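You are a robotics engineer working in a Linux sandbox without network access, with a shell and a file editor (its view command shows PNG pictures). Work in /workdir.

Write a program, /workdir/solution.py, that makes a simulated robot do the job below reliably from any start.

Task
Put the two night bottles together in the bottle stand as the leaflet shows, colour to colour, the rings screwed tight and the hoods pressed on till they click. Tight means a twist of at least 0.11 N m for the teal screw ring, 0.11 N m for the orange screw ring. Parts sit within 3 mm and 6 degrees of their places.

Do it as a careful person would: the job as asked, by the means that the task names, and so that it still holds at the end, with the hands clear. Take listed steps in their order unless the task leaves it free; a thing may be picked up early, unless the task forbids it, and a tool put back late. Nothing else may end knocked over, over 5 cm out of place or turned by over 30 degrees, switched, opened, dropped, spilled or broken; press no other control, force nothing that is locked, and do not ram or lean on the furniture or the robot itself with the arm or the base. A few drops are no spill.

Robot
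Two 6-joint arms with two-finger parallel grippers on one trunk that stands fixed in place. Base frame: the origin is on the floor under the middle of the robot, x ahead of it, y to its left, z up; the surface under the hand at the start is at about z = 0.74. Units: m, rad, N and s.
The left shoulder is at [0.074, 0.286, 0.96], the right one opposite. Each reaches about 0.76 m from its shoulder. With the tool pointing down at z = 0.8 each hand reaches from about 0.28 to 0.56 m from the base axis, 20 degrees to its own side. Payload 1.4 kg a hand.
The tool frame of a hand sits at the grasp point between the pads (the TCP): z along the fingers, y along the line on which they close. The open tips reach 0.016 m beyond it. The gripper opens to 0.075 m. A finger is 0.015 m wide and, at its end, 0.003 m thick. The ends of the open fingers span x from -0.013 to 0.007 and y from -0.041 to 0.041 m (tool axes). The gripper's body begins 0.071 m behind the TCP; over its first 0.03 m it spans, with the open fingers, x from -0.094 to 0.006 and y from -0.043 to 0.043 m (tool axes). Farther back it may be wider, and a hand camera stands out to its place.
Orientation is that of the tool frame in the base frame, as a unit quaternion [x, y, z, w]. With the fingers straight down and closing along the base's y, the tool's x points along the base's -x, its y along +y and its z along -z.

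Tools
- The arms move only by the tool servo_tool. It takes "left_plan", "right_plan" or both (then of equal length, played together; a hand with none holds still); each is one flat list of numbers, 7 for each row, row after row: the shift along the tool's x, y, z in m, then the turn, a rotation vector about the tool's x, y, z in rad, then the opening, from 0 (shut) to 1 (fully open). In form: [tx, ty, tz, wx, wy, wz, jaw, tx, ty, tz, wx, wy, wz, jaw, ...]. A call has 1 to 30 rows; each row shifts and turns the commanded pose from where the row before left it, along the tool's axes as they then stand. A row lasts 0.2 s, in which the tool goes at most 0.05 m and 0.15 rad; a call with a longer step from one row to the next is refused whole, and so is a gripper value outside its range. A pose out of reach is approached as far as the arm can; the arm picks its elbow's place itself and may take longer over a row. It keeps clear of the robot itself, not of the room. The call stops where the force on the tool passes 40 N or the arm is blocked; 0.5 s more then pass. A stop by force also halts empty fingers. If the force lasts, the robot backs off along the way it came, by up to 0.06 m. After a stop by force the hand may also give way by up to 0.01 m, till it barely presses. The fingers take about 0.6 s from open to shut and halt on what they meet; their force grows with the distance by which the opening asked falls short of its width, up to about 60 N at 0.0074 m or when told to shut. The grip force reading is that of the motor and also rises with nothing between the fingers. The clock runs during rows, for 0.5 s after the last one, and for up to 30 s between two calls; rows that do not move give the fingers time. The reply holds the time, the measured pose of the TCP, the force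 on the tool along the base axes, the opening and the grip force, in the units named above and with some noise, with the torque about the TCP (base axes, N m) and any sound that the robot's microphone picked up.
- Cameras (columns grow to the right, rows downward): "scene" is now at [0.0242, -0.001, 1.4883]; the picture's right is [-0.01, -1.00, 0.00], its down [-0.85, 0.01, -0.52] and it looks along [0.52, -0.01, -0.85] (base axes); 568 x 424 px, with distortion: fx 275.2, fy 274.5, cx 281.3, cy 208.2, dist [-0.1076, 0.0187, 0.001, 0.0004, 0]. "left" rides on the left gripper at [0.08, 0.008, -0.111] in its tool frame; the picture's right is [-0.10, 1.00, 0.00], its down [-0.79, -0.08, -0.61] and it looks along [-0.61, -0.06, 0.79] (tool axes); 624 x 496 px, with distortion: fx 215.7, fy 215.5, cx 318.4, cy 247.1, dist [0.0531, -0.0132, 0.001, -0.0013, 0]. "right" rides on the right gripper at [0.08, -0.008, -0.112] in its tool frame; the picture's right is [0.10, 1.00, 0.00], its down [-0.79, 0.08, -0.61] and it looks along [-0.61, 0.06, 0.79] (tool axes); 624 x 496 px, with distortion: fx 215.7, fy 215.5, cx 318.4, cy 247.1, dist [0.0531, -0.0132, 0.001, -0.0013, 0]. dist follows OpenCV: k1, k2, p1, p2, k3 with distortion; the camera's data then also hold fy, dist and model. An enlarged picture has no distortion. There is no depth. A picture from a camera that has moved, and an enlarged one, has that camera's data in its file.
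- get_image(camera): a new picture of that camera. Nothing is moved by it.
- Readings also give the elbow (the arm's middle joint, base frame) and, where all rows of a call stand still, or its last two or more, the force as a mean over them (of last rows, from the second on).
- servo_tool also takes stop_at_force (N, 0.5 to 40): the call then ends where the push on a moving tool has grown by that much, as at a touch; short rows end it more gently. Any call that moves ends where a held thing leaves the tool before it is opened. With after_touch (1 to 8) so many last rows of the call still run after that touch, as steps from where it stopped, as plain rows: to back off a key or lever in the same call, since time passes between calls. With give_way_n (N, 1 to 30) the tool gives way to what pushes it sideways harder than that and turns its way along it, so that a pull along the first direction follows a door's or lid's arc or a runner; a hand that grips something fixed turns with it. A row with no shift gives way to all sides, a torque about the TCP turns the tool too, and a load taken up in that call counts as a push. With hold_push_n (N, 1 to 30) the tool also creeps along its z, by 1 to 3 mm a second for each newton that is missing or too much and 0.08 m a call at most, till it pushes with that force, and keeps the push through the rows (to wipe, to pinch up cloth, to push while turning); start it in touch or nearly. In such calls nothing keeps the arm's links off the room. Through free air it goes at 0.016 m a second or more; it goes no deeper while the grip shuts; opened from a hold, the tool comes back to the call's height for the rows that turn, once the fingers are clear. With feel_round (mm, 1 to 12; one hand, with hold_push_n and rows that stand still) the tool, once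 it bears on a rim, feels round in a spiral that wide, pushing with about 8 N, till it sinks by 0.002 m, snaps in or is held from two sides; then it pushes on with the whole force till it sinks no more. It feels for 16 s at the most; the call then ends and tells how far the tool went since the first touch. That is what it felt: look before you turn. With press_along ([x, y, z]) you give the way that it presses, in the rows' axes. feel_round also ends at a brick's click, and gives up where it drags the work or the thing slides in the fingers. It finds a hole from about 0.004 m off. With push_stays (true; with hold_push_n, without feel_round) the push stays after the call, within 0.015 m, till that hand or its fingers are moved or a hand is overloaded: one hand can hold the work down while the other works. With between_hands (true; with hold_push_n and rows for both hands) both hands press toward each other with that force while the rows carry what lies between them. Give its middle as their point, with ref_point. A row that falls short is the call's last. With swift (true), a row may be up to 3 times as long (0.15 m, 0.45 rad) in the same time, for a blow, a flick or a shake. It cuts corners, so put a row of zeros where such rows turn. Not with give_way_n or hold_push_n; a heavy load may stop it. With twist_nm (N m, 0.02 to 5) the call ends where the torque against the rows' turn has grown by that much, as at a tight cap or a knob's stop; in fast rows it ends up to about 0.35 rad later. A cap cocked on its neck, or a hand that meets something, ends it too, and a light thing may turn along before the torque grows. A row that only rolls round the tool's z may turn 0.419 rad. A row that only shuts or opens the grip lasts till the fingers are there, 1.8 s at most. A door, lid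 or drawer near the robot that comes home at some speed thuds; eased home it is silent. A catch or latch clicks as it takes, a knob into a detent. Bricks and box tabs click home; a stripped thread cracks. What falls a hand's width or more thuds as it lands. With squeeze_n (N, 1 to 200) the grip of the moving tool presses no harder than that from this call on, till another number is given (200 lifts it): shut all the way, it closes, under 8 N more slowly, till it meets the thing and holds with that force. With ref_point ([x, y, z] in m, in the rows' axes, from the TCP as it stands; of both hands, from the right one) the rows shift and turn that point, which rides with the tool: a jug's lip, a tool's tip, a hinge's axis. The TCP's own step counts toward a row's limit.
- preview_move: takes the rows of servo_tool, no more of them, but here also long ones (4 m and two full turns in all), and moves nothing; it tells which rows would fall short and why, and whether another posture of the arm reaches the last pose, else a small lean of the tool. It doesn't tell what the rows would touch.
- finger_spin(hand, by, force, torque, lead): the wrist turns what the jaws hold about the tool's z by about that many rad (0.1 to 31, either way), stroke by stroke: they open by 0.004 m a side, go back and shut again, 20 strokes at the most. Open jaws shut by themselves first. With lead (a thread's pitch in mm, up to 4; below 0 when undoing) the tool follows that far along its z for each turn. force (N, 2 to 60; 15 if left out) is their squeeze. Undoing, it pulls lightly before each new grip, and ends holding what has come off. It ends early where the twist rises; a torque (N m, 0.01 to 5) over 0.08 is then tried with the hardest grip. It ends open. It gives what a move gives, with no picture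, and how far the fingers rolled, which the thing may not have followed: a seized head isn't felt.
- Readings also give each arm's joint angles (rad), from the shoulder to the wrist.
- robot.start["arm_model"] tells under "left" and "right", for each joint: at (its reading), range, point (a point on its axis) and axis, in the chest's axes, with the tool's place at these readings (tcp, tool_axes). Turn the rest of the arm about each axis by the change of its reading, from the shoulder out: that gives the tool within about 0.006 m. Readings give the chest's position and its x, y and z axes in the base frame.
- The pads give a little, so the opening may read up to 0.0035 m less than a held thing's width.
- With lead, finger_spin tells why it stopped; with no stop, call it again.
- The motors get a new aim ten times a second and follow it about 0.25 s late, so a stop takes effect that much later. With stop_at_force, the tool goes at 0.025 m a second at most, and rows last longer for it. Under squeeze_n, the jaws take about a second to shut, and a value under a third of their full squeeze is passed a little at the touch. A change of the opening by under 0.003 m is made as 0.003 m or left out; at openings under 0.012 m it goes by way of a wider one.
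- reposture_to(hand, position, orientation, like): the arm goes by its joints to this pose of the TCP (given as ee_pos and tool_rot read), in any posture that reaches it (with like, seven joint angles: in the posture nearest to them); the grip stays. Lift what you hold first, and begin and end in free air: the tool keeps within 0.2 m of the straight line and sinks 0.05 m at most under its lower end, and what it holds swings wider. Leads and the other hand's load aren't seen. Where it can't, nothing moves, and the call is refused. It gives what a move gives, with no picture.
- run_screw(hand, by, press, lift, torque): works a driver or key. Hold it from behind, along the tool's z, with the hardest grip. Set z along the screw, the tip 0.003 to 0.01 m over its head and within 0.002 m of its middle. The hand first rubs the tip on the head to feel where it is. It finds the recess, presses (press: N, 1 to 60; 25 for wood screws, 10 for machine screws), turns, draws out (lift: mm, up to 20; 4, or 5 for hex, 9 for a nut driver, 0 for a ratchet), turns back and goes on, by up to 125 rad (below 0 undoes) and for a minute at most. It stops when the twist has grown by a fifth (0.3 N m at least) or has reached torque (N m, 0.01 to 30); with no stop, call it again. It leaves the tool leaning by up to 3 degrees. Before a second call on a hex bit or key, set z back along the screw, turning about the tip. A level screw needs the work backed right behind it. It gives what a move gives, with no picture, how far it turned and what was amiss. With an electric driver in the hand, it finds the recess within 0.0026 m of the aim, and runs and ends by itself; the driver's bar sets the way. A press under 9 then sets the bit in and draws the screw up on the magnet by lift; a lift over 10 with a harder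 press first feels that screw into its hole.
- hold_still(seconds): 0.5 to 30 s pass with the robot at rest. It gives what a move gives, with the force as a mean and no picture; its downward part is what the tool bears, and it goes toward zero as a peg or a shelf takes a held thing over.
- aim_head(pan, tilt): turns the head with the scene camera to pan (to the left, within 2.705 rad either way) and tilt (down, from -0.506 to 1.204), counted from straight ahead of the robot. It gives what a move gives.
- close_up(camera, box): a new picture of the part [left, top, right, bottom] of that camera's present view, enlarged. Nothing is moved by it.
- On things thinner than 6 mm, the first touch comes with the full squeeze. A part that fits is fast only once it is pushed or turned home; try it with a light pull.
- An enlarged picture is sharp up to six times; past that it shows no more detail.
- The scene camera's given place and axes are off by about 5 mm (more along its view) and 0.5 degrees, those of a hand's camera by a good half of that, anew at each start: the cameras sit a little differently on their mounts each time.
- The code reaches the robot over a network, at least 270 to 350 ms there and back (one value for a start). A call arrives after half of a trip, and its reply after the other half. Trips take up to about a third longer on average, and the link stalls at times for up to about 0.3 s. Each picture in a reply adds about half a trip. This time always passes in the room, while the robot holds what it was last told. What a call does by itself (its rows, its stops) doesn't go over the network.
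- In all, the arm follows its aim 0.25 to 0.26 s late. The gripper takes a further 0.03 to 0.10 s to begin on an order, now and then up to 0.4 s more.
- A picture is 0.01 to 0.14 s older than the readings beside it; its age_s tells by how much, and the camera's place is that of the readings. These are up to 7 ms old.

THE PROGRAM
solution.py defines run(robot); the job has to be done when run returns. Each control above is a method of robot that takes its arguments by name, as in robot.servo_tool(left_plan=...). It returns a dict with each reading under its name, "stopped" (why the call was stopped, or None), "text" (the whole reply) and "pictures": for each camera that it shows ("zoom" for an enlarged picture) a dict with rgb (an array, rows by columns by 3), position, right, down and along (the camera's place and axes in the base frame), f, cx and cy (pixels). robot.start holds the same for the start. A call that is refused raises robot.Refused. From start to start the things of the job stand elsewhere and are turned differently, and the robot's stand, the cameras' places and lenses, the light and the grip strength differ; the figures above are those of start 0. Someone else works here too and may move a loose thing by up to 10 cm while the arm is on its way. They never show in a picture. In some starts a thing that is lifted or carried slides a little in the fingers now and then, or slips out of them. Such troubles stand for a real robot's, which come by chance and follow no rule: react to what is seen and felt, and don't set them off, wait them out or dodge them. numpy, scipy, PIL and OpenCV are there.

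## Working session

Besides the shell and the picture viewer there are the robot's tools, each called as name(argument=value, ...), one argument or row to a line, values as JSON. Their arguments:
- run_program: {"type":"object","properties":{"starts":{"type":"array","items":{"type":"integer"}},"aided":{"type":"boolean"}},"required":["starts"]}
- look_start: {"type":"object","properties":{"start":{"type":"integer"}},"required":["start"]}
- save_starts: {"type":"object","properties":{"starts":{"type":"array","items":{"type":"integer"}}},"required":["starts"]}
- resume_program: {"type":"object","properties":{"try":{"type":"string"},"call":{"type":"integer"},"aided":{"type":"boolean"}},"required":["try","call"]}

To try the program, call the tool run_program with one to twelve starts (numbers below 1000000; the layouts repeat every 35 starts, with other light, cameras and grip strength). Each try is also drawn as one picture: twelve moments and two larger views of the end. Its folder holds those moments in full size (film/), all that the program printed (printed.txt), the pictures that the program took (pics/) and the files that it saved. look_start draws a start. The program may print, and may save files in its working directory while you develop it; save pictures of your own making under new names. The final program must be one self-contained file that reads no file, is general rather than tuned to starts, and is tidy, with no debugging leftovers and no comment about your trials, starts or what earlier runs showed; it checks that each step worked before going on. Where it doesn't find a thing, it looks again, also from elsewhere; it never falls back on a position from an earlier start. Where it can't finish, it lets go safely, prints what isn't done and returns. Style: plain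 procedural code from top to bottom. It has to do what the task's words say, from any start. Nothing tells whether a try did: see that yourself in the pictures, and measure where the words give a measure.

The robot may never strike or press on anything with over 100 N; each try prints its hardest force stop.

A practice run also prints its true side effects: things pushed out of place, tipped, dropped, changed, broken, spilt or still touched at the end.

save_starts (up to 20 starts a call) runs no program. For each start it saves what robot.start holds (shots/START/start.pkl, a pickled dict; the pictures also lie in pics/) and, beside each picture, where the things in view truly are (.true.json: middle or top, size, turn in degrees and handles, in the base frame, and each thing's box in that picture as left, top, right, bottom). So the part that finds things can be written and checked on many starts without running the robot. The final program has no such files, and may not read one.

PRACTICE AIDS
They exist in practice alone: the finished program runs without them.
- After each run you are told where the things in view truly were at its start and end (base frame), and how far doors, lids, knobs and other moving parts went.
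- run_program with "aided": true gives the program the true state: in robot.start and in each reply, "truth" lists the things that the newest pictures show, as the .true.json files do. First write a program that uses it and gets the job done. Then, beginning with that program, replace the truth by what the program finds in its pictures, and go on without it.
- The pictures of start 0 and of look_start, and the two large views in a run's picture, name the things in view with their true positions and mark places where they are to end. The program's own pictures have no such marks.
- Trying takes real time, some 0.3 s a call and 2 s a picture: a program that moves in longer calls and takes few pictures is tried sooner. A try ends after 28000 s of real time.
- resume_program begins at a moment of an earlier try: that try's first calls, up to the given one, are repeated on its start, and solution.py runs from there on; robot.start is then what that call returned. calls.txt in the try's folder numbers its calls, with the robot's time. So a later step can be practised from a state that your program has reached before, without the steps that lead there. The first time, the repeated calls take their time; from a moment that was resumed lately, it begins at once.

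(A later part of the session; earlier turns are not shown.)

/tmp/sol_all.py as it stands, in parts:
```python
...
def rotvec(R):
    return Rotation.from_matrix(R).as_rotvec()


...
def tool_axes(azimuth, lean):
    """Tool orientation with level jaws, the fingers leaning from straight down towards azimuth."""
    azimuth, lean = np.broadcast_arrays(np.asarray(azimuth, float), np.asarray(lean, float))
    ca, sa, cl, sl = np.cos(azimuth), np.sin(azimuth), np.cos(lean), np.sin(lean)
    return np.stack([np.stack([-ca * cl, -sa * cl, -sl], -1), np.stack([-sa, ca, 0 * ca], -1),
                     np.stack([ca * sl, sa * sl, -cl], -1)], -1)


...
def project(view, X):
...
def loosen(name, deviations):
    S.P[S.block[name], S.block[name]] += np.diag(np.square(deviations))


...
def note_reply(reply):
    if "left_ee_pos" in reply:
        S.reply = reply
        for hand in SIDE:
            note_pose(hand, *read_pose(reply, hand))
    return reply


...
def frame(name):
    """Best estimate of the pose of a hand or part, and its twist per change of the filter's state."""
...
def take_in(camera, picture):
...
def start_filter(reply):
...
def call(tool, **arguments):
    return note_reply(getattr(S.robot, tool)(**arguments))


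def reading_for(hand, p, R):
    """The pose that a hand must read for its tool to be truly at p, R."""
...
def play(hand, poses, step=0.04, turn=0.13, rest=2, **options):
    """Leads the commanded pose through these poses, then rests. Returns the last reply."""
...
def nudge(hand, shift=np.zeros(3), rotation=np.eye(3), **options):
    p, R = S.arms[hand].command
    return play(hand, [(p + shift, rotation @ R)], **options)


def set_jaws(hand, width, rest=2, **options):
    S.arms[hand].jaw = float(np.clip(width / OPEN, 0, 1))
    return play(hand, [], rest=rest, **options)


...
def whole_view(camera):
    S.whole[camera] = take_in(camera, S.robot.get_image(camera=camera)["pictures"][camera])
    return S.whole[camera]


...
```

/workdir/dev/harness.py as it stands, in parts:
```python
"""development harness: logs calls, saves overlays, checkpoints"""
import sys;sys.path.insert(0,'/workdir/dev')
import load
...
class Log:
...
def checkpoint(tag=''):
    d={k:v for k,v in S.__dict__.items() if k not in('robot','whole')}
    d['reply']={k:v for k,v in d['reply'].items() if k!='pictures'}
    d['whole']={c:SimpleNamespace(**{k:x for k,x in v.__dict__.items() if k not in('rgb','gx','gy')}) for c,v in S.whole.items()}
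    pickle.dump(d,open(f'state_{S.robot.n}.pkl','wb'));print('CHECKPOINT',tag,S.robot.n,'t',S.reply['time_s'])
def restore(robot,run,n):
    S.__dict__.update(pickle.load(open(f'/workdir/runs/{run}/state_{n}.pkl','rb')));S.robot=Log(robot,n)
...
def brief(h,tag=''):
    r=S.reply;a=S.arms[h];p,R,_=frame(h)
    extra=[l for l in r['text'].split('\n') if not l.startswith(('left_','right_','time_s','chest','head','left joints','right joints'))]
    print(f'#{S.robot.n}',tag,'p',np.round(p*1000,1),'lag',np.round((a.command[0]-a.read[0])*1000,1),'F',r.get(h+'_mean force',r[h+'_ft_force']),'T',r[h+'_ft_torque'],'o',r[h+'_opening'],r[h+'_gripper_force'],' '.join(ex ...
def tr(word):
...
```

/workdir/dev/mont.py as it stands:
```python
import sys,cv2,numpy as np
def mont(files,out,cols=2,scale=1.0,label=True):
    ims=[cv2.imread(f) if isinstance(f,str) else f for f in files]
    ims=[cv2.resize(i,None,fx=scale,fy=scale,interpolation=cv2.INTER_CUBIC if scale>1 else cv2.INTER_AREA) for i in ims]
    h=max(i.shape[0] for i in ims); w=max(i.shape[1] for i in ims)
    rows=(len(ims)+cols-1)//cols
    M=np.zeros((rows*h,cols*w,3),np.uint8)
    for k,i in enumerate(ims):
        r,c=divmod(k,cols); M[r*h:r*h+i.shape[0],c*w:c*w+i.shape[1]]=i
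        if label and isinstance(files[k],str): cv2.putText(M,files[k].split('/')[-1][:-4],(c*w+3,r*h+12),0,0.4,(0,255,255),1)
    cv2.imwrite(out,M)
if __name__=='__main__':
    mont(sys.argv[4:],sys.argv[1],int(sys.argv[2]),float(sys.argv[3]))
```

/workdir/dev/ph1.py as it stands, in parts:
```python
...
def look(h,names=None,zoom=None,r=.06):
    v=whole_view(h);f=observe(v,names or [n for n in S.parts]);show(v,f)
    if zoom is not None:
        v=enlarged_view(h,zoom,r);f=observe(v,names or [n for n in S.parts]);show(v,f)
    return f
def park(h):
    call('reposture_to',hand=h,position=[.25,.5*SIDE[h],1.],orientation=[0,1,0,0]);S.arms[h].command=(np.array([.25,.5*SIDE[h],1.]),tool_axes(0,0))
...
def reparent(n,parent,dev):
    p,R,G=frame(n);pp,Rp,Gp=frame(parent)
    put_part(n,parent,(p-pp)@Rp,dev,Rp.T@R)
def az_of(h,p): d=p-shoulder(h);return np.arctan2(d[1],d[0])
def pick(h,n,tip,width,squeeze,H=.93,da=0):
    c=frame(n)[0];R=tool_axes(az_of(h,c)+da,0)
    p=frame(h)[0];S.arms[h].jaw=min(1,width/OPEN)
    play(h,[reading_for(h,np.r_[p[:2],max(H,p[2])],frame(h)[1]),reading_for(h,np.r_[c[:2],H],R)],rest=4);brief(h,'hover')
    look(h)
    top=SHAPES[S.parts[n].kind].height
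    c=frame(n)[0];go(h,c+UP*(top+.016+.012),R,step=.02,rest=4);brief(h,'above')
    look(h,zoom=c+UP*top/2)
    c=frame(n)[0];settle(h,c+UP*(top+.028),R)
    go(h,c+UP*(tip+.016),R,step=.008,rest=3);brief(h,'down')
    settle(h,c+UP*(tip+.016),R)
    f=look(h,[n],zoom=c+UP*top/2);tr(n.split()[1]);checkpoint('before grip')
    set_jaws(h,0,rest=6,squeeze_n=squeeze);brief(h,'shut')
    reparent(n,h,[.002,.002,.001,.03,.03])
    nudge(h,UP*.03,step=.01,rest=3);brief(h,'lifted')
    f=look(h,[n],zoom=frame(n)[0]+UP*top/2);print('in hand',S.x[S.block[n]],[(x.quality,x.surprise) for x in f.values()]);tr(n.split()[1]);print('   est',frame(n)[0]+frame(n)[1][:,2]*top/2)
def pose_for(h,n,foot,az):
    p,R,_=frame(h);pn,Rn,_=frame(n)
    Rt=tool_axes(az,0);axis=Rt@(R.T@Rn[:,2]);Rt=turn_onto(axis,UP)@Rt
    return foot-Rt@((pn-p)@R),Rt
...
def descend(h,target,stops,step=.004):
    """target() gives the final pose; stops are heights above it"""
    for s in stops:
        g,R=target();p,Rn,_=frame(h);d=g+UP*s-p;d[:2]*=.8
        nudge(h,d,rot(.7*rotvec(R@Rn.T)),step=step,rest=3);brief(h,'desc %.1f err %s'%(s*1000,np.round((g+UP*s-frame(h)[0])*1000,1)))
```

```bash
cd /workdir; cat >> dev/ph1.py <<'E'
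def short(word):
    return ' '.join('%s %s y%d t%d'%(t['name'].split()[-1],np.round(np.array(t['centre'])*1000).astype(int),t['yaw'],t['tilt']) for t in S.robot.truth if any(w in t['name'] for w in word.split(',')))
def centre(h,target,n=3,tol=.0007):
    for i in range(n):
        g,R=target();p,Rn,_=frame(h)
        if np.linalg.norm(g-p)<tol and np.linalg.norm(rotvec(R@Rn.T))<.012: break
        nudge(h,.8*(g-p),rot(.8*rotvec(R@Rn.T)),rest=4)
E
cat > solution.py <<'E'
import sys; sys.path.insert(0,'/workdir/dev')
from ph1 import *
def run(robot):
    restore(robot,'014_start29',177);h='left';n='teal ring'
    set_jaws(h,.068,rest=3);reparent(n,None,[.001,.001,.001,.01,.01])
    az=az_of(h,frame(n)[0])+1.0
    for k in range(5):
        R=tool_axes(az,0);T=lambda:(frame(n)[0]+UP*.0215,R)
        go(h,frame(n)[0]+UP*.026,R,rest=4);loosen(n,[.001,.001,.001,.01,.01]);look(h,zoom=frame(n)[0]);centre(h,T);brief(h,'ready');checkpoint()
        set_jaws(h,0,rest=5,squeeze_n=40);brief(h,'shut')
        for i in range(2):
            r=play(h,[(S.arms[h].command[0],S.arms[h].command[1]@rot([0,0,1.]))],turn=.1,rest=0,hold_push_n=18) if i else (play(h,[],rest=4,hold_push_n=18),play(h,[(S.arms[h].command[0],S.arms[h].command[1]@rot([0,0,1.]))],turn=.1,rest=0,hold_push_n=18))
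            brief(h,'turn');whole_view(h);print('     ',short('teal screw,teal wide,stand'))
        set_jaws(h,.068,rest=4);brief(h,'open');S.arms[h].command=S.arms[h].read
E
```

```text
(no output)
```

resume_program(
  try="014_start29",
  call=177,
  aided=true,
)

```text
start 29: the program ran to its end; ended at 389 s after 66 calls; force stops 0; side effects: none; picture: runs/015_start29/film.png
truly, at the start (base frame, m): bottle stand middle [0.416, 0.028, 0.758], turned 7.0 degrees; teal wide bottle middle [0.471, 0.397, 0.79], turned 165.0 degrees; vent tube middle [0.472, 0.271, 0.779], turned 20.0 degrees; wide teat middle [0.28, 0.227, 0.759], turned -162.0 degrees; orange wide bottle middle [0.623, -0.308, 0.79], turned -18.0 degrees; vent tube middle [0.493, -0.122, 0.779], turned 110.0 degrees; wide teat middle [0.422, -0.137, 0.759], turned 160.0 degrees; teal screw ring middle [0.492, 0.181, 0.748], turned -64.0 degrees; teal bottle hood middle [0.356, 0.14, 0.767], turned -85.0 degrees; orange screw ring middle [0.367, -0.235, 0.748], turned 2.0 degrees; orange bottle hood middle [0.534, -0.228, 0.767], turned -108.0 degrees; tube holder middle [0.57, 0.05, 0.777], turned -90.0 degrees; leaflet middle [0.729, 0.043, 0.873], turned -87.0 degrees
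truly, at the end (base frame, m): bottle stand middle [0.416, 0.028, 0.758], turned 7.0 degrees; teal wide bottle middle [0.359, 0.027, 0.802], turned -37.0 degrees; vent tube middle [0.359, 0.026, 0.825], turned 160.0 degrees; wide teat middle [0.359, 0.026, 0.873], turned 28.0 degrees; orange wide bottle middle [0.623, -0.308, 0.79], turned -18.0 degrees; vent tube middle [0.493, -0.122, 0.779], turned 110.0 degrees; wide teat middle [0.422, -0.137, 0.759], turned 160.0 degrees; teal screw ring middle [0.359, 0.027, 0.852], turned 9.0 degrees; teal bottle hood middle [0.356, 0.14, 0.767], turned -85.0 degrees; orange screw ring middle [0.367, -0.235, 0.748], turned 2.0 degrees; orange bottle hood middle [0.534, -0.228, 0.767], turned -108.0 degrees; tube holder middle [0.57, 0.05, 0.777], turned -90.0 degrees; leaflet middle [0.729, 0.043, 0.873], turned -87.0 degrees
 [-0.12, 0.24, 0.06] o 0.0496 36.0 
      stand [416  28 758] y7 t0 bottle [359  27 802] y101 t0 ring [359  28 852] y-120 t0
#204 open p [358.6  30.2 859.4] lag [ 2.3 -1.1 22.3] F [-0.64, 0.02, 14.25] T [-0.04, 0.25, 0.01] o 0.0676 0.5 
#210 ready p [363.7  27.7 864.5] lag [-3.6  5.9  9.2] F [4.26, -2.95, -0.13] T [-0.04, -0.01, -0.03] o 0.0676 0.0 
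CHECKPOINT  210 t 326.3
#211 shut p [363.1  27.4 865.4] lag [-3.   6.2  8.3] F [-0.75, 0.59, -0.35] T [-0.05, 0.01, -0.07] o 0.049 36.0 
#213 turn p [361.9  26.3 861.8] lag [-1.4  7.  12.6] F [2.7, -3.5, 19.8] T [0.03, 0.1, 0.08] o 0.049 35.5 
      stand [416  28 758] y7 t0 bottle [359  28 802] y111 t0 ring [359  29 853] y-81 t1
#215 turn p [362.3  26.9 861. ] lag [-1.7  5.7 14.4] F [-0.1, -4.1, 17.2] T [0.0, 0.12, 0.08] o 0.049 35.5 
      stand [416  28 758] y7 t0 bottle [360  29 802] y111 t1 ring [360  29 852] y-139 t1
#217 open p [361.9  25.9 863.1] lag [-1.3  6.7 12.3] F [-0.57, 0.53, 0.66] T [0.03, 0.01, -0.01] o 0.0679 0.0 
#223 ready p [363.   26.5 864. ] lag [-1.8 -3.4 13. ] F [5.07, -3.57, 0.01] T [0.04, -0.03, -0.02] o 0.0679 0.1 
CHECKPOINT  223 t 351.4
#224 shut p [362.7  26.4 864.2] lag [-1.5 -3.3 12.8] F [3.81, -2.47, -0.63] T [0.05, -0.01, 0.0] o 0.0499 36.7 
#226 turn p [360.5  24.6 860.4] lag [ 1.  -1.8 17.4] F [0.3, -1.4, 17.3] T [0.02, 0.05, 0.15] o 0.0499 37.1 
      stand [416  28 758] y7 t0 bottle [360  27 802] y112 t0 ring [360  27 851] y169 t0
#228 turn p [359.7  25.5 859.5] lag [ 1.8 -3.3 19.4] F [0.0, -1.8, 18.1] T [-0.05, 0.23, 0.39] o 0.0499 37.3 
      stand [416  28 758] y7 t0 bottle [358  26 802] y66 t0 ring [358  27 851] y113 t0
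#230 open p [358.8  28.6 858. ] lag [ 2.7 -6.4 20.9] F [-0.58, -0.92, 15.71] T [0.04, 0.29, 0.06] o 0.0681 0.2 
#236 ready p [362.7  27.1 862.7] lag [-4.3  5.  10.1] F [2.75, -2.62, -0.48] T [-0.03, 0.0, -0.02] o 0.0679 0.0 
CHECKPOINT  236 t 376.0
#237 shut p [362.5  27.2 864.7] lag [-4.1  4.9  8.1] F [2.38, -1.73, 1.36] T [-0.03, -0.06, -0.01] o 0.0487 33.0 
#239 turn p [359.9  24.8 862.7] lag [-0.9  7.  11.1] F [2.9, -3.3, 19.4] T [0.0, 0.05, 0.44] o 0.0487 33.1 
      stand [416  28 758] y7 t0 bottle [359  27 802] y22 t1 ring [359  27 851] y68 t1
#241 turn p [360.3  26.  862.8] lag [-1.1  5.2 12.2] F [1.2, -4.1, 19.5] T [-0.06, 0.33, 0.47] o 0.0487 32.8 
      stand [416  28 758] y7 t0 bottle [359  27 802] y-36 t1 ring [358  28 852] y11 t1
#243 open p [360.2  25.7 864.8] lag [-1.   5.5 10.2] F [-0.57, 0.41, 0.42] T [0.01, 0.02, -0.01] o 0.0676 0.0
```

```bash
cd /workdir/runs/015_start29; cat printed.txt | sed 's/  */ /g' | head -30
```

```text
#184 ready p [363.2 25.9 866. ] lag [0.9 1.3 2.2] F [0.48, -0.84, -1.47] T [0.06, -0.02, 0.0] o 0.0684 0.0 
CHECKPOINT 184 t 277.0
#185 shut p [363.2 26.1 866.3] lag [0.9 1.1 1.9] F [3.36, -2.99, -0.4] T [0.05, 0.03, -0.01] o 0.0499 36.6 
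#187 turn p [360.2 25.4 863.1] lag [4.3 1.2 6.4] F [1.9, -1.2, 19.4] T [0.01, 0.08, 0.05] o 0.0499 36.9 
 stand [416 28 758] y7 t0 bottle [360 27 802] y103 t0 ring [360 27 854] y50 t0
#189 turn p [361. 26.6 862.2] lag [ 3.6 -0.8 8.5] F [1.6, -1.5, 17.6] T [-0.1, 0.23, 0.03] o 0.0499 36.8 
 stand [416 28 758] y7 t0 bottle [360 27 802] y102 t0 ring [360 28 854] y-8 t0
#191 open p [361.6 26.7 864.6] lag [ 3.1 -0.9 6.2] F [-0.15, -0.33, 0.72] T [0.02, 0.01, -0.03] o 0.0679 0.1 
#197 ready p [362.1 26.3 865.4] lag [-1.3 4.4 13.8] F [0.35, -0.33, -1.33] T [-0.02, 0.02, -0.07] o 0.0679 0.0 
CHECKPOINT 197 t 302.2
#198 shut p [361.3 27.3 865.3] lag [-0.5 3.4 13.9] F [1.83, -1.28, 0.02] T [-0.03, 0.01, -0.04] o 0.0496 36.4 
#200 turn p [359. 26.6 861.8] lag [ 2. 3.3 18.6] F [-0.5, 1.6, 17.1] T [-0.06, 0.03, 0.01] o 0.0496 36.5 
 stand [416 28 758] y7 t0 bottle [360 27 802] y101 t0 ring [359 27 853] y-63 t0
#202 turn p [360.5 28.3 860.7] lag [ 0.4 0.8 21. ] F [1.9, -3.3, 17.8] T [-0.12, 0.24, 0.06] o 0.0496 36.0 
 stand [416 28 758] y7 t0 bottle [359 27 802] y101 t0 ring [359 28 852] y-120 t0
#204 open p [358.6 30.2 859.4] lag [ 2.3 -1.1 22.3] F [-0.64, 0.02, 14.25] T [-0.04, 0.25, 0.01] o 0.0676 0.5 
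#210 ready p [363.7 27.7 864.5] lag [-3.6 5.9 9.2] F [4.26, -2.95, -0.13] T [-0.04, -0.01, -0.03] o 0.0676 0.0 
CHECKPOINT 210 t 326.3
#211 shut p [363.1 27.4 865.4] lag [-3. 6.2 8.3] F [-0.75, 0.59, -0.35] T [-0.05, 0.01, -0.07] o 0.049 36.0 
#213 turn p [361.9 26.3 861.8] lag [-1.4 7. 12.6] F [2.7, -3.5, 19.8] T [0.03, 0.1, 0.08] o 0.049 35.5 
 stand [416 28 758] y7 t0 bottle [359 28 802] y111 t0 ring [359 29 853] y-81 t1
#215 turn p [362.3 26.9 861. ] lag [-1.7 5.7 14.4] F [-0.1, -4.1, 17.2] T [0.0, 0.12, 0.08] o 0.049 35.5 
 stand [416 28 758] y7 t0 bottle [360 29 802] y111 t1 ring [360 29 852] y-139 t1
#217 open p [361.9 25.9 863.1] lag [-1.3 6.7 12.3] F [-0.57, 0.53, 0.66] T [0.03, 0.01, -0.01] o 0.0679 0.0 
#223 ready p [363. 26.5 864. ] lag [-1.8 -3.4 13. ] F [5.07, -3.57, 0.01] T [0.04, -0.03, -0.02] o 0.0679 0.1 
CHECKPOINT 223 t 351.4
#224 shut p [362.7 26.4 864.2] lag [-1.5 -3.3 12.8] F [3.81, -2.47, -0.63] T [0.05, -0.01, 0.0] o 0.0499 36.7 
#226 turn p [360.5 24.6 860.4] lag [ 1. -1.8 17.4] F [0.3, -1.4, 17.3] T [0.02, 0.05, 0.15] o 0.0499 37.1 
 stand [416 28 758] y7 t0 bottle [360 27 802] y112 t0 ring [360 27 851] y169 t0
#228 turn p [359.7 25.5 859.5] lag [ 1.8 -3.3 19.4] F [0.0, -1.8, 18.1] T [-0.05, 0.23, 0.39] o 0.0499 37.3 
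```

```bash
cd /workdir; grep -A28 '^#228' runs/015_start29/texts.txt | grep -v '^right_' | cut -c1-400; cat > solution.py <<'E'
import sys; sys.path.insert(0,'/workdir/dev')
from ph1 import *
def run(robot):
    restore(robot,'015_start29',236);S.robot.n=243;h='left';n='teal hood';note_reply(robot.start);S.arms[h].command=S.arms[h].read
    S.arms[h].jaw=1;nudge(h,UP*.075,step=.01)
    c=frame(n)[0];az=az_of(h,c);R=tool_axes(az,0)
    play(h,[reading_for(h,np.r_[c[:2],.935],R)],rest=4);look(h)
    go(h,frame(n)[0]+UP*.085,R,step=.015,rest=4);look(h,zoom=c+UP*.03)
    descend(h,lambda:(frame(n)[0]+UP*(.016+.014),R),[.03,.008,0])
    look(h,[n],zoom=c+UP*.03);checkpoint('before grip')
    set_jaws(h,0,rest=6,squeeze_n=20);brief(h,'shut')
    reparent(n,h,[.002,.002,.001,.03,.03])
    nudge(h,UP*.03,step=.01,rest=3);brief(h,'lifted')
    f=look(h,[n],zoom=frame(n)[0]+UP*.03);print('in hand',S.x[S.block[n]]);print(short('teal'),frame(n)[0])
    b='teal ring';az=az_of(h,frame(b)[0])+.8
    g,R2=pose_for(h,n,frame(b)[0]+UP*.065,az)
    play(h,[reading_for(h,np.array([.356,.14,.94]),R),reading_for(h,g,R2)],rest=4);brief(h,'hover')
    look(h,zoom=frame(b)[0])
    T=lambda:pose_for(h,n,frame(b)[0],az)
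    descend(h,T,[.05,.03]);look(h,zoom=frame(b)[0]);checkpoint('over teat')
    descend(h,T,[.02,.012]);look(h,zoom=frame(b)[0]);checkpoint('hood near');print(short('teal'))
    for i in range(14):
        nudge(h,-UP*.002,step=.001,rest=3);brief(h,'push');whole_view(h);print('    ',short('teal'))
        if S.reply[h+'_mean force'][2]>28: break
    look(h,zoom=frame(b)[0]);checkpoint()
    nudge(h,UP*.006,step=.002);brief(h,'unload')
    set_jaws(h,.075,rest=4);nudge(h,UP*.05,step=.01);look(h,zoom=frame(b)[0]);print(short('teal'))
E
```

```text
#228 servo_tool {'left_plan': (10, [0.0, 0.0, 0.0, -0.0, -0.0, 1.0], 0.0), 'hold_push_n': 18}
time_s: 361.9
left_ee_pos: [0.358, 0.0302, 0.8617]
left_tool_rot: [0.74, 0.673, -0.017, 0.005]
left_ft_force: [0.0, -1.8, 18.1]
left_ft_torque: [-0.05, 0.23, 0.39]
left_opening: 0.0499
left_gripper_force: 37.3
left_joint angles: [0.805, 0.668, 0.0, 1.398, 1.066, 1.536, -0.86]
left_elbow: [0.1871, 0.168, 1.1668]
left joints allow a turn about the tool's z of: [1.047, -3.142]
chest position: [-0.0003, -0.0, 0.9601]
chest axes: [[1.0, 0.0, 0.0002], [0.0, 1.0, 0.0001], [-0.0002, -0.0001, 1.0]]
head pan, tilt: [0.239, 1.201]

#229 get_image {'camera': 'left'}
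taken

#230 servo_tool {'left_plan': (4, [0.0, 0.0, 0.0, 0.0, 0.0, 0.0], 0.9066666666666667)}
time_s: 364.2
left_ee_pos: [0.3571, 0.0333, 0.8602]
```

resume_program(
  try="015_start29",
  call=243,
  aided=true,
)

```text
start 29: the program ran to its end; ended at 477 s after 61 calls; force stops 0; side effects: none; picture: runs/016_start29/film.png
truly, at the start (base frame, m): bottle stand middle [0.416, 0.028, 0.758], turned 7.0 degrees; teal wide bottle middle [0.471, 0.397, 0.79], turned 165.0 degrees; vent tube middle [0.472, 0.271, 0.779], turned 20.0 degrees; wide teat middle [0.28, 0.227, 0.759], turned -162.0 degrees; orange wide bottle middle [0.623, -0.308, 0.79], turned -18.0 degrees; vent tube middle [0.493, -0.122, 0.779], turned 110.0 degrees; wide teat middle [0.422, -0.137, 0.759], turned 160.0 degrees; teal screw ring middle [0.492, 0.181, 0.748], turned -64.0 degrees; teal bottle hood middle [0.356, 0.14, 0.767], turned -85.0 degrees; orange screw ring middle [0.367, -0.235, 0.748], turned 2.0 degrees; orange bottle hood middle [0.534, -0.228, 0.767], turned -108.0 degrees; tube holder middle [0.57, 0.05, 0.777], turned -90.0 degrees; leaflet middle [0.729, 0.043, 0.873], turned -87.0 degrees
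truly, at the end (base frame, m): bottle stand middle [0.416, 0.028, 0.758], turned 7.0 degrees; teal wide bottle middle [0.359, 0.027, 0.802], turned -40.0 degrees; vent tube middle [0.359, 0.027, 0.825], turned 157.0 degrees; orange wide bottle middle [0.623, -0.308, 0.79], turned -18.0 degrees; vent tube middle [0.493, -0.122, 0.779], turned 110.0 degrees; wide teat middle [0.422, -0.137, 0.759], turned 160.0 degrees; teal screw ring middle [0.359, 0.027, 0.852], turned 7.0 degrees; teal bottle hood middle [0.359, 0.027, 0.874], turned -52.0 degrees; orange screw ring middle [0.367, -0.235, 0.748], turned 2.0 degrees; orange bottle hood middle [0.534, -0.228, 0.767], turned -108.0 degrees; tube holder middle [0.57, 0.05, 0.777], turned -90.0 degrees; leaflet middle [0.729, 0.043, 0.873], turned -87.0 degrees
22.5 
     bottle [360  28 802] y-39 t0 ring [360  28 852] y8 t0 hood [359  28 878] y-52 t2
#276 push p [360.   28.2 876.8] lag [-1.9 -0.9  9.6] F [-1.29, 0.85, 2.53] T [0.0, 0.03, -0.02] o 0.0563 22.8 
     bottle [359  28 802] y-40 t0 ring [359  28 852] y7 t0 hood [359  28 876] y-52 t2
#278 push p [359.7  28.  876. ] lag [-1.6 -0.7  8.4] F [2.12, -1.53, 6.24] T [-0.06, 0.03, -0.02] o 0.0563 23.0 
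     bottle [359  28 802] y-39 t0 ring [359  28 852] y7 t0 hood [358  28 875] y-52 t2
#280 push p [359.7  28.2 875.4] lag [-1.6 -0.9  7. ] F [2.3, -1.66, 10.27] T [0.0, 0.03, 0.0] o 0.0563 22.4 
     bottle [359  28 802] y-39 t0 ring [359  28 851] y7 t0 hood [358  28 875] y-52 t2
#282 push p [359.1  27.8 874.9] lag [-1.1 -0.6  5.5] F [2.18, -1.3, 12.69] T [0.02, 0.01, -0.01] o 0.0563 22.4 
     bottle [359  28 802] y-39 t0 ring [359  28 851] y7 t0 hood [358  27 875] y-52 t2
#284 push p [358.9  27.6 874. ] lag [-0.9 -0.4  4.4] F [3.5, -1.72, 16.01] T [0.05, -0.08, -0.03] o 0.0563 22.1 
     bottle [359  28 802] y-40 t0 ring [359  28 851] y7 t0 hood [358  27 875] y-52 t2
#286 push p [359.   27.3 873.3] lag [-1.  -0.1  3.1] F [3.12, -1.29, 17.69] T [-0.03, 0.01, -0.02] o 0.0563 22.5 heard: snap
     bottle [359  28 802] y-39 t1 ring [358  27 852] y7 t1 hood [358  27 874] y-52 t1
#288 push p [358.7  27.5 872.9] lag [-0.7 -0.3  1.5] F [3.53, -0.95, 19.9] T [0.01, 0.06, -0.03] o 0.0563 22.3 
     bottle [359  28 802] y-39 t1 ring [358  27 851] y7 t1 hood [358  27 874] y-52 t1
#290 push p [358.5  27.6 872.6] lag [-0.5 -0.4 -0.2] F [1.35, 0.64, 21.6] T [0.0, -0.04, -0.03] o 0.0563 22.0 
     bottle [359  28 802] y-39 t1 ring [358  27 851] y7 t1 hood [358  27 874] y-52 t1
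#292 push p [358.4  27.6 872.1] lag [-0.4 -0.4 -1.7] F [1.04, 1.16, 24.01] T [0.05, -0.04, -0.03] o 0.0563 21.7 
     bottle [359  27 802] y-39 t1 ring [358  27 851] y7 t1 hood [358  27 874] y-52 t1
#294 push p [357.3  28.3 870.5] lag [ 0.7 -1.1 -2.1] F [1.55, 1.12, 25.95] T [0.06, -0.06, 0.01] o 0.0563 21.6 
     bottle [359  27 802] y-39 t0 ring [358  27 851] y7 t1 hood [358  27 874] y-52 t1
#296 push p [357.   28.7 869.1] lag [ 1.  -1.5 -2.7] F [2.74, -0.16, 28.8] T [0.13, -0.05, -0.03] o 0.0563 22.7 
     bottle [359  27 802] y-39 t1 ring [358  27 851] y7 t1 hood [358  27 874] y-52 t1
CHECKPOINT  299 t 465.7
#300 unload p [356.8  26.3 873.1] lag [-0.5 -0.1  0.5] F [1.5, 1.34, 23.23] T [0.04, -0.1, -0.02] o 0.0563 23.0 
bottle [359  27 802] y-40 t0 ring [359  27 852] y7 t0 hood [359  27 874] y-52 t0
```

```bash
cd /workdir/runs/016_start29; cat printed.txt | sed 's/  */ /g' | head -32;python3 ../../dev/mont.py ../../v/a.png 3 1 $(ls o*.jpg | sed -n '3p;7p;9p;13p;15p;17p')
```

```text
#250 desc 30.0 err [-1.2 -0.6 0.6] p [357.2 138.4 799. ] lag [-3.9 -1.5 8.9] F [-0.28, 0.07, 2.15] T [-0.01, 0.06, -0.04] o 0.0748 0.0 
#251 desc 8.0 err [-0.1 -0.2 1. ] p [356.2 138. 776.7] lag [-4. -1.4 9.7] F [-0.44, 0.17, 1.6] T [-0.06, 0.01, -0.06] o 0.0748 0.1 
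#252 desc 0.0 err [-0.3 -0.1 -1.3] p [356.3 137.9 771. ] lag [-4.3 -1.5 8.3] F [-1.52, 0.7, 1.67] T [-0.01, 0.12, 0.0] o 0.0748 0.2 
CHECKPOINT before grip 254 t 407.7
#255 shut p [356. 139.2 770.2] lag [-4.3 -2.1 9.3] F [-1.14, 0.67, 1.22] T [-0.01, 0.03, -0.02] o 0.051 15.8 
#256 lifted p [356.1 138.7 796.6] lag [-4.4 -1.6 12.7] F [1.12, -0.48, -2.68] T [-0.05, -0.03, -0.01] o 0.051 16.1 
in hand [-0.0008 -0.0027 0.0307 -0.0075 0.0187]
bottle [359 27 802] y-37 t0 ring [359 27 852] y9 t0 hood [357 140 794] y-84 t0 [0.3562 0.1359 0.7666]
#259 hover p [363.6 28.5 926.1] lag [-3.2 0.7 11.3] F [-1.76, 1.29, -0.51] T [-0.06, -0.02, -0.01] o 0.0508 16.5 
#262 desc 50.0 err [ 0.8 -2.5 1.6] p [359.3 31.6 921.1] lag [-1.6 -1.7 13. ] F [5.44, -3.83, 0.64] T [-0.03, 0.04, -0.05] o 0.0508 16.6 
#263 desc 30.0 err [ 1.4 -0.3 -0.2] p [358.8 29.3 902.8] lag [-0.7 -1.6 13. ] F [4.29, -2.52, 0.09] T [-0.04, 0.07, -0.04] o 0.0563 21.6 
CHECKPOINT over teat 265 t 424.2
#266 desc 20.0 err [-0.9 0.1 -3.6] p [361.1 28.9 896.1] lag [-2. -1.5 9.5] F [-0.44, 0.65, 1.42] T [-0.02, 0.07, -0.03] o 0.0563 22.1 
#267 desc 12.0 err [ 1. 1.5 -2.4] p [359.1 27.5 886.9] lag [-0.9 -0.1 7.2] F [3.77, -1.68, 9.73] T [-0.18, -0.09, -0.01] o 0.0563 22.3 
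CHECKPOINT hood near 269 t 429.7
bottle [360 26 803] y-38 t2 ring [360 24 852] y8 t2 hood [358 27 887] y-52 t1
#270 push p [359.5 27.3 886.7] lag [-1.2 0.1 5.5] F [-0.67, 0.86, 8.38] T [-0.15, -0.09, -0.01] o 0.0563 22.2 
 bottle [360 26 803] y-39 t2 ring [360 24 852] y8 t2 hood [358 27 887] y-52 t1
#272 push p [359.6 24.4 885.8] lag [-1.4 3. 4.5] F [1.85, -0.67, 12.84] T [-0.24, -0.17, -0.05] o 0.0563 21.7 
 bottle [360 24 803] y-38 t4 ring [361 20 853] y8 t5 hood [358 23 886] y-52 t2
#274 push p [359.7 28.1 878.8] lag [-1.6 -0.8 9.6] F [-0.16, 0.2, 1.54] T [-0.04, 0.06, 0.01] o 0.0563 22.5 
 bottle [360 28 802] y-39 t0 ring [360 28 852] y8 t0 hood [359 28 878] y-52 t2
#276 push p [360. 28.2 876.8] lag [-1.9 -0.9 9.6] F [-1.29, 0.85, 2.53] T [0.0, 0.03, -0.02] o 0.0563 22.8 
 bottle [359 28 802] y-40 t0 ring [359 28 852] y7 t0 hood [359 28 876] y-52 t2
#278 push p [359.7 28. 876. ] lag [-1.6 -0.7 8.4] F [2.12, -1.53, 6.24] T [-0.06, 0.03, -0.02] o 0.0563 23.0 
 bottle [359 28 802] y-39 t0 ring [359 28 852] y7 t0 hood [358 28 875] y-52 t2
#280 push p [359.7 28.2 875.4] lag [-1.6 -0.9 7. ] F [2.3, -1.66, 10.27] T [0.0, 0.03, 0.0] o 0.0563 22.4 
 bottle [359 28 802] y-39 t0 ring [359 28 851] y7 t0 hood [358 28 875] y-52 t2
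#282 push p [359.1 27.8 874.9] lag [-1.1 -0.6 5.5] F [2.18, -1.3, 12.69] T [0.02, 0.01, -0.01] o 0.0563 22.4 
 bottle [359 28 802] y-39 t0 ring [359 28 851] y7 t0 hood [358 27 875] y-52 t2
#284 push p [358.9 27.6 874. ] lag [-0.9 -0.4 4.4] F [3.5, -1.72, 16.01] T [0.05, -0.08, -0.03] o 0.0563 22.1 
 bottle [359 28 802] y-40 t0 ring [359 28 851] y7 t0 hood [358 27 875] y-52 t2
```

View /workdir/v/a.png

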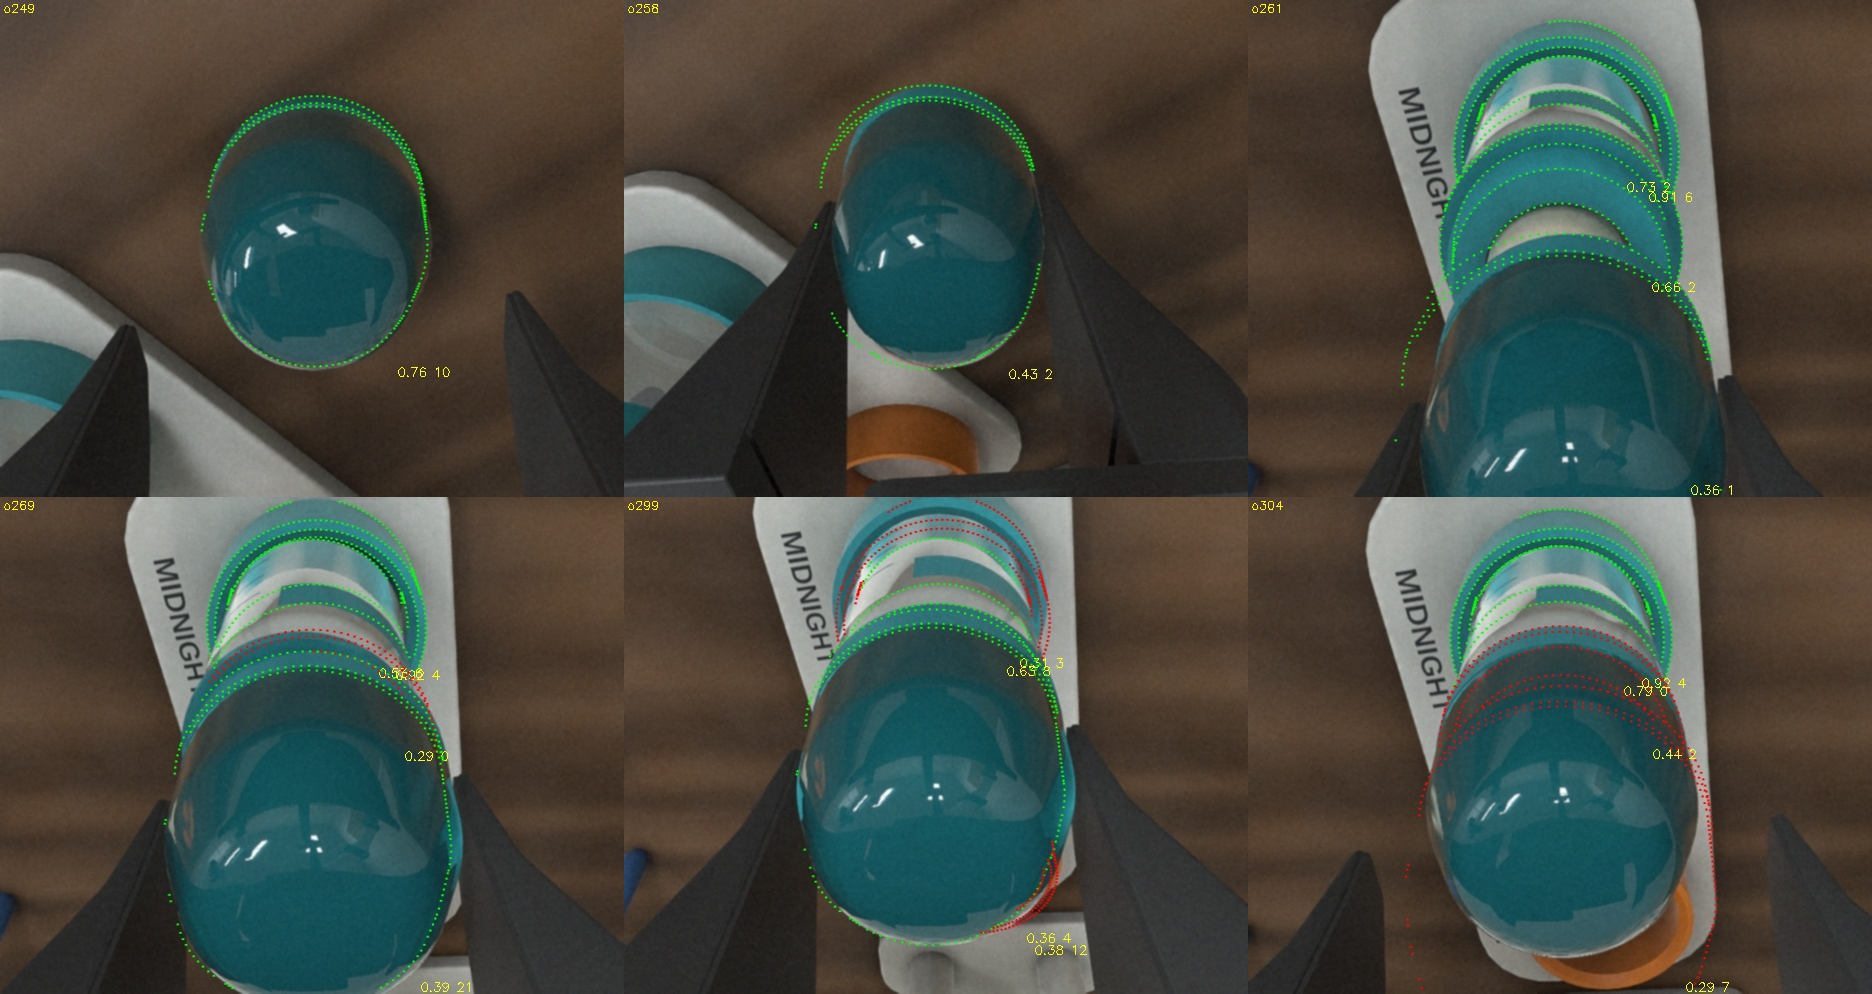

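```bash
cd /workdir; cat > solution.py <<'E'
import sys; sys.path.insert(0,'/workdir/dev')
from ph1 import *
def run(robot):
    restore(robot,'015_start29',223);h='left';n='teal ring'
    set_jaws(h,0,rest=5,squeeze_n=40);brief(h,'shut')
    play(h,[],rest=5,hold_push_n=12);brief(h,'push')
    def turn(a,push,**k):
        r=play(h,[(S.arms[h].command[0],S.arms[h].command[1]@rot([0,0,a]))],turn=.06,rest=0,hold_push_n=push,**k)
        brief(h,'turn');S.arms[h].command=S.arms[h].read
        for i in range(2): call('hold_still',seconds=.5);brief(h,'still')
        whole_view(h);print('     ',short('teal screw,teal wide,stand'))
    turn(1.5,12,twist_nm=.15)
    turn(.3,12)
    turn(.3,22)
    turn(.3,30)
    turn(.3,30)
E
```

```text
(no output)
```

resume_program(
  try="015_start29",
  call=223,
  aided=true,
)

```text
start 29: the program ran to its end; ended at 389 s after 22 calls; force stops 0; side effects: nb ring teal is still touched; picture: runs/017_start29/film.png
truly, at the start (base frame, m): bottle stand middle [0.416, 0.028, 0.758], turned 7.0 degrees; teal wide bottle middle [0.471, 0.397, 0.79], turned 165.0 degrees; vent tube middle [0.472, 0.271, 0.779], turned 20.0 degrees; wide teat middle [0.28, 0.227, 0.759], turned -162.0 degrees; orange wide bottle middle [0.623, -0.308, 0.79], turned -18.0 degrees; vent tube middle [0.493, -0.122, 0.779], turned 110.0 degrees; wide teat middle [0.422, -0.137, 0.759], turned 160.0 degrees; teal screw ring middle [0.492, 0.181, 0.748], turned -64.0 degrees; teal bottle hood middle [0.356, 0.14, 0.767], turned -85.0 degrees; orange screw ring middle [0.367, -0.235, 0.748], turned 2.0 degrees; orange bottle hood middle [0.534, -0.228, 0.767], turned -108.0 degrees; tube holder middle [0.57, 0.05, 0.777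], turned -90.0 degrees; leaflet middle [0.729, 0.043, 0.873], turned -87.0 degrees
truly, at the end (base frame, m): bottle stand middle [0.416, 0.028, 0.758], turned 7.0 degrees; teal wide bottle middle [0.359, 0.028, 0.802], turned 47.0 degrees; vent tube middle [0.359, 0.028, 0.825], turned -117.0 degrees; wide teat middle [0.359, 0.029, 0.873], turned 112.0 degrees; orange wide bottle middle [0.623, -0.308, 0.79], turned -18.0 degrees; vent tube middle [0.493, -0.122, 0.779], turned 110.0 degrees; wide teat middle [0.422, -0.137, 0.759], turned 160.0 degrees; teal screw ring middle [0.359, 0.028, 0.851], turned 93.0 degrees; teal bottle hood middle [0.356, 0.14, 0.767], turned -85.0 degrees; orange screw ring middle [0.367, -0.235, 0.748], turned 2.0 degrees; orange bottle hood middle [0.534, -0.228, 0.767], turned -108.0 degrees; tube holder middle [0.57, 0.05, 0.777], turned -90.0 degrees; leaflet middle [0.729, 0.043, 0.873], turned -87.0 degrees
63, -0.47] T [0.07, 0.0, 0.01] o 0.0499 36.9 
#225 push p [361.3  26.2 861.3] lag [-0.1 -3.1 15.7] F [2.72, -1.23, 10.97] T [0.28, -0.05, -0.04] o 0.0499 36.8 
#226 STOP stopped in row 21 (left hand): the torque grew by the amount asked; the commanded pose is now the measured one
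#226 turn p [360.8  25.1 862.7] lag [0. 0. 0.] F [-5.1, 3.6, 0.4] T [0.01, 0.0, -0.05] o 0.0499 36.5 stopped in row 21 (left hand): the torque grew by the amount asked; the commanded pose is now the measured one
#227 still p [360.7  25.  862.9] lag [ 0.1  0.1 -0.2] F [-4.7, 4.82, -0.13] T [0.02, -0.01, -0.07] o 0.0499 36.9 
#228 still p [360.7  25.  862.9] lag [ 0.1  0.1 -0.2] F [-4.27, 3.84, 0.4] T [0.02, -0.02, -0.04] o 0.0499 37.2 
      stand [416  28 758] y7 t0 bottle [359  27 802] y105 t0 ring [359  27 852] y159 t0
#230 turn p [359.4  24.6 861.4] lag [1.5 0.4 1.6] F [3.1, -3.2, 14.7] T [-0.04, 0.12, 0.27] o 0.0499 36.2 
#231 still p [359.8  24.8 861.4] lag [-0.4 -0.2  0. ] F [2.26, -2.65, 13.65] T [-0.03, 0.11, 0.05] o 0.0499 37.0 
#232 still p [359.8  24.9 861.4] lag [-0.4 -0.3  0. ] F [1.65, -2.53, 13.2] T [-0.02, 0.06, 0.07] o 0.0499 36.8 
      stand [416  28 758] y7 t0 bottle [358  27 802] y96 t0 ring [358  27 852] y143 t1
#234 turn p [360.4  26.  858.8] lag [-1.  -1.6  2.9] F [-1.5, 0.4, 20.7] T [-0.04, 0.07, 0.14] o 0.0502 33.5 
#235 still p [360.8  26.1 858.8] lag [-0.4 -0.1  0. ] F [-1.77, 0.37, 20.16] T [-0.07, 0.03, 0.04] o 0.0502 32.7 
#236 still p [360.8  26.3 858.9] lag [-0.4 -0.3  0. ] F [-1.39, 0.37, 20.09] T [-0.12, 0.05, 0.02] o 0.0502 33.0 
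      stand [416  28 758] y7 t0 bottle [359  28 802] y81 t0 ring [359  28 851] y127 t0
#238 turn p [357.9  27.7 855.1] lag [ 2.4 -1.8  4. ] F [-1.8, -2.4, 27.8] T [-0.14, 0.4, 0.39] o 0.0502 32.9 
#239 still p [358.5  27.7 855. ] lag [-0.6 -0.1  0.1] F [-1.69, -1.71, 28.01] T [0.0, 0.33, 0.08] o 0.0502 32.6 
#240 still p [358.7  27.8 855.1] lag [-0.8 -0.2  0. ] F [-1.85, -1.76, 28.1] T [-0.05, 0.39, 0.04] o 0.0502 33.0 
      stand [416  28 758] y7 t0 bottle [359  27 802] y64 t1 ring [359  27 851] y110 t1
#242 turn p [357.6  30.  852.6] lag [ 0.3 -2.5  2.8] F [-1.7, -2.7, 30.3] T [-0.02, 0.51, 0.49] o 0.0502 32.4 
#243 still p [358.   29.4 852.5] lag [-0.4  0.6  0.1] F [-1.52, -1.62, 29.3] T [0.02, 0.51, 0.14] o 0.0502 33.0 
#244 still p [358.2  29.5 852.5] lag [-0.6  0.5  0.1] F [-2.0, -1.46, 29.05] T [0.07, 0.5, 0.06] o 0.0502 32.7 
      stand [416  28 758] y7 t0 bottle [359  28 802] y47 t1 ring [359  28 851] y93 t1
```

```bash
cd /workdir/runs/017_start29; cat printed.txt | sed 's/  */ /g' | head -12
```

```text
#224 shut p [362.6 26.5 864.3] lag [-1.4 -3.4 12.7] F [3.46, -2.63, -0.47] T [0.07, 0.0, 0.01] o 0.0499 36.9 
#225 push p [361.3 26.2 861.3] lag [-0.1 -3.1 15.7] F [2.72, -1.23, 10.97] T [0.28, -0.05, -0.04] o 0.0499 36.8 
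#226 STOP stopped in row 21 (left hand): the torque grew by the amount asked; the commanded pose is now the measured one
#226 turn p [360.8 25.1 862.7] lag [0. 0. 0.] F [-5.1, 3.6, 0.4] T [0.01, 0.0, -0.05] o 0.0499 36.5 stopped in row 21 (left hand): the torque grew by the amount asked; the commanded pose is now the measured one
#227 still p [360.7 25. 862.9] lag [ 0.1 0.1 -0.2] F [-4.7, 4.82, -0.13] T [0.02, -0.01, -0.07] o 0.0499 36.9 
#228 still p [360.7 25. 862.9] lag [ 0.1 0.1 -0.2] F [-4.27, 3.84, 0.4] T [0.02, -0.02, -0.04] o 0.0499 37.2 
 stand [416 28 758] y7 t0 bottle [359 27 802] y105 t0 ring [359 27 852] y159 t0
#230 turn p [359.4 24.6 861.4] lag [1.5 0.4 1.6] F [3.1, -3.2, 14.7] T [-0.04, 0.12, 0.27] o 0.0499 36.2 
#231 still p [359.8 24.8 861.4] lag [-0.4 -0.2 0. ] F [2.26, -2.65, 13.65] T [-0.03, 0.11, 0.05] o 0.0499 37.0 
#232 still p [359.8 24.9 861.4] lag [-0.4 -0.3 0. ] F [1.65, -2.53, 13.2] T [-0.02, 0.06, 0.07] o 0.0499 36.8 
 stand [416 28 758] y7 t0 bottle [358 27 802] y96 t0 ring [358 27 852] y143 t1
#234 turn p [360.4 26. 858.8] lag [-1. -1.6 2.9] F [-1.5, 0.4, 20.7] T [-0.04, 0.07, 0.14] o 0.0502 33.5 
```

```bash
cd /workdir; cat > dev/surv0.py <<'E'
from ph1 import *
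def run(robot):
    S.robot=Log(robot);S.whole={};start_filter(robot.start)
    for h in SIDE: park(h)
    call('aim_head',pan=0,tilt=1.02)
    out=dict(start=robot.start,reply=S.reply,pics=[])
    r=S.robot.get_image(camera='scene');S.whole['scene']=take_in('scene',r['pictures']['scene']);out['pics'].append(r['pictures']['scene']);out['truth']=r['truth']
    for box in ([95,115,325,287],[243,115,473,287]):
        out['pics'].append(S.robot.close_up(camera='scene',box=box)['pictures']['zoom'])
    for t in out['truth']:
        if t['tilt'] and 'tube' in t['name']:
            uv=project(S.whole['scene'],np.array(t['centre']))
            out['pics'].append(S.robot.close_up(camera='scene',box=[int(uv[0]-48),int(uv[1]-36),int(uv[0]+48),int(uv[1]+36)])['pictures']['zoom'])
    pickle.dump(out,open('survey.pkl','wb'))
E
cat > solution.py <<'E'
import sys; sys.path.insert(0,'/workdir/dev')
from surv0 import run
E
```

```text
(no output)
```

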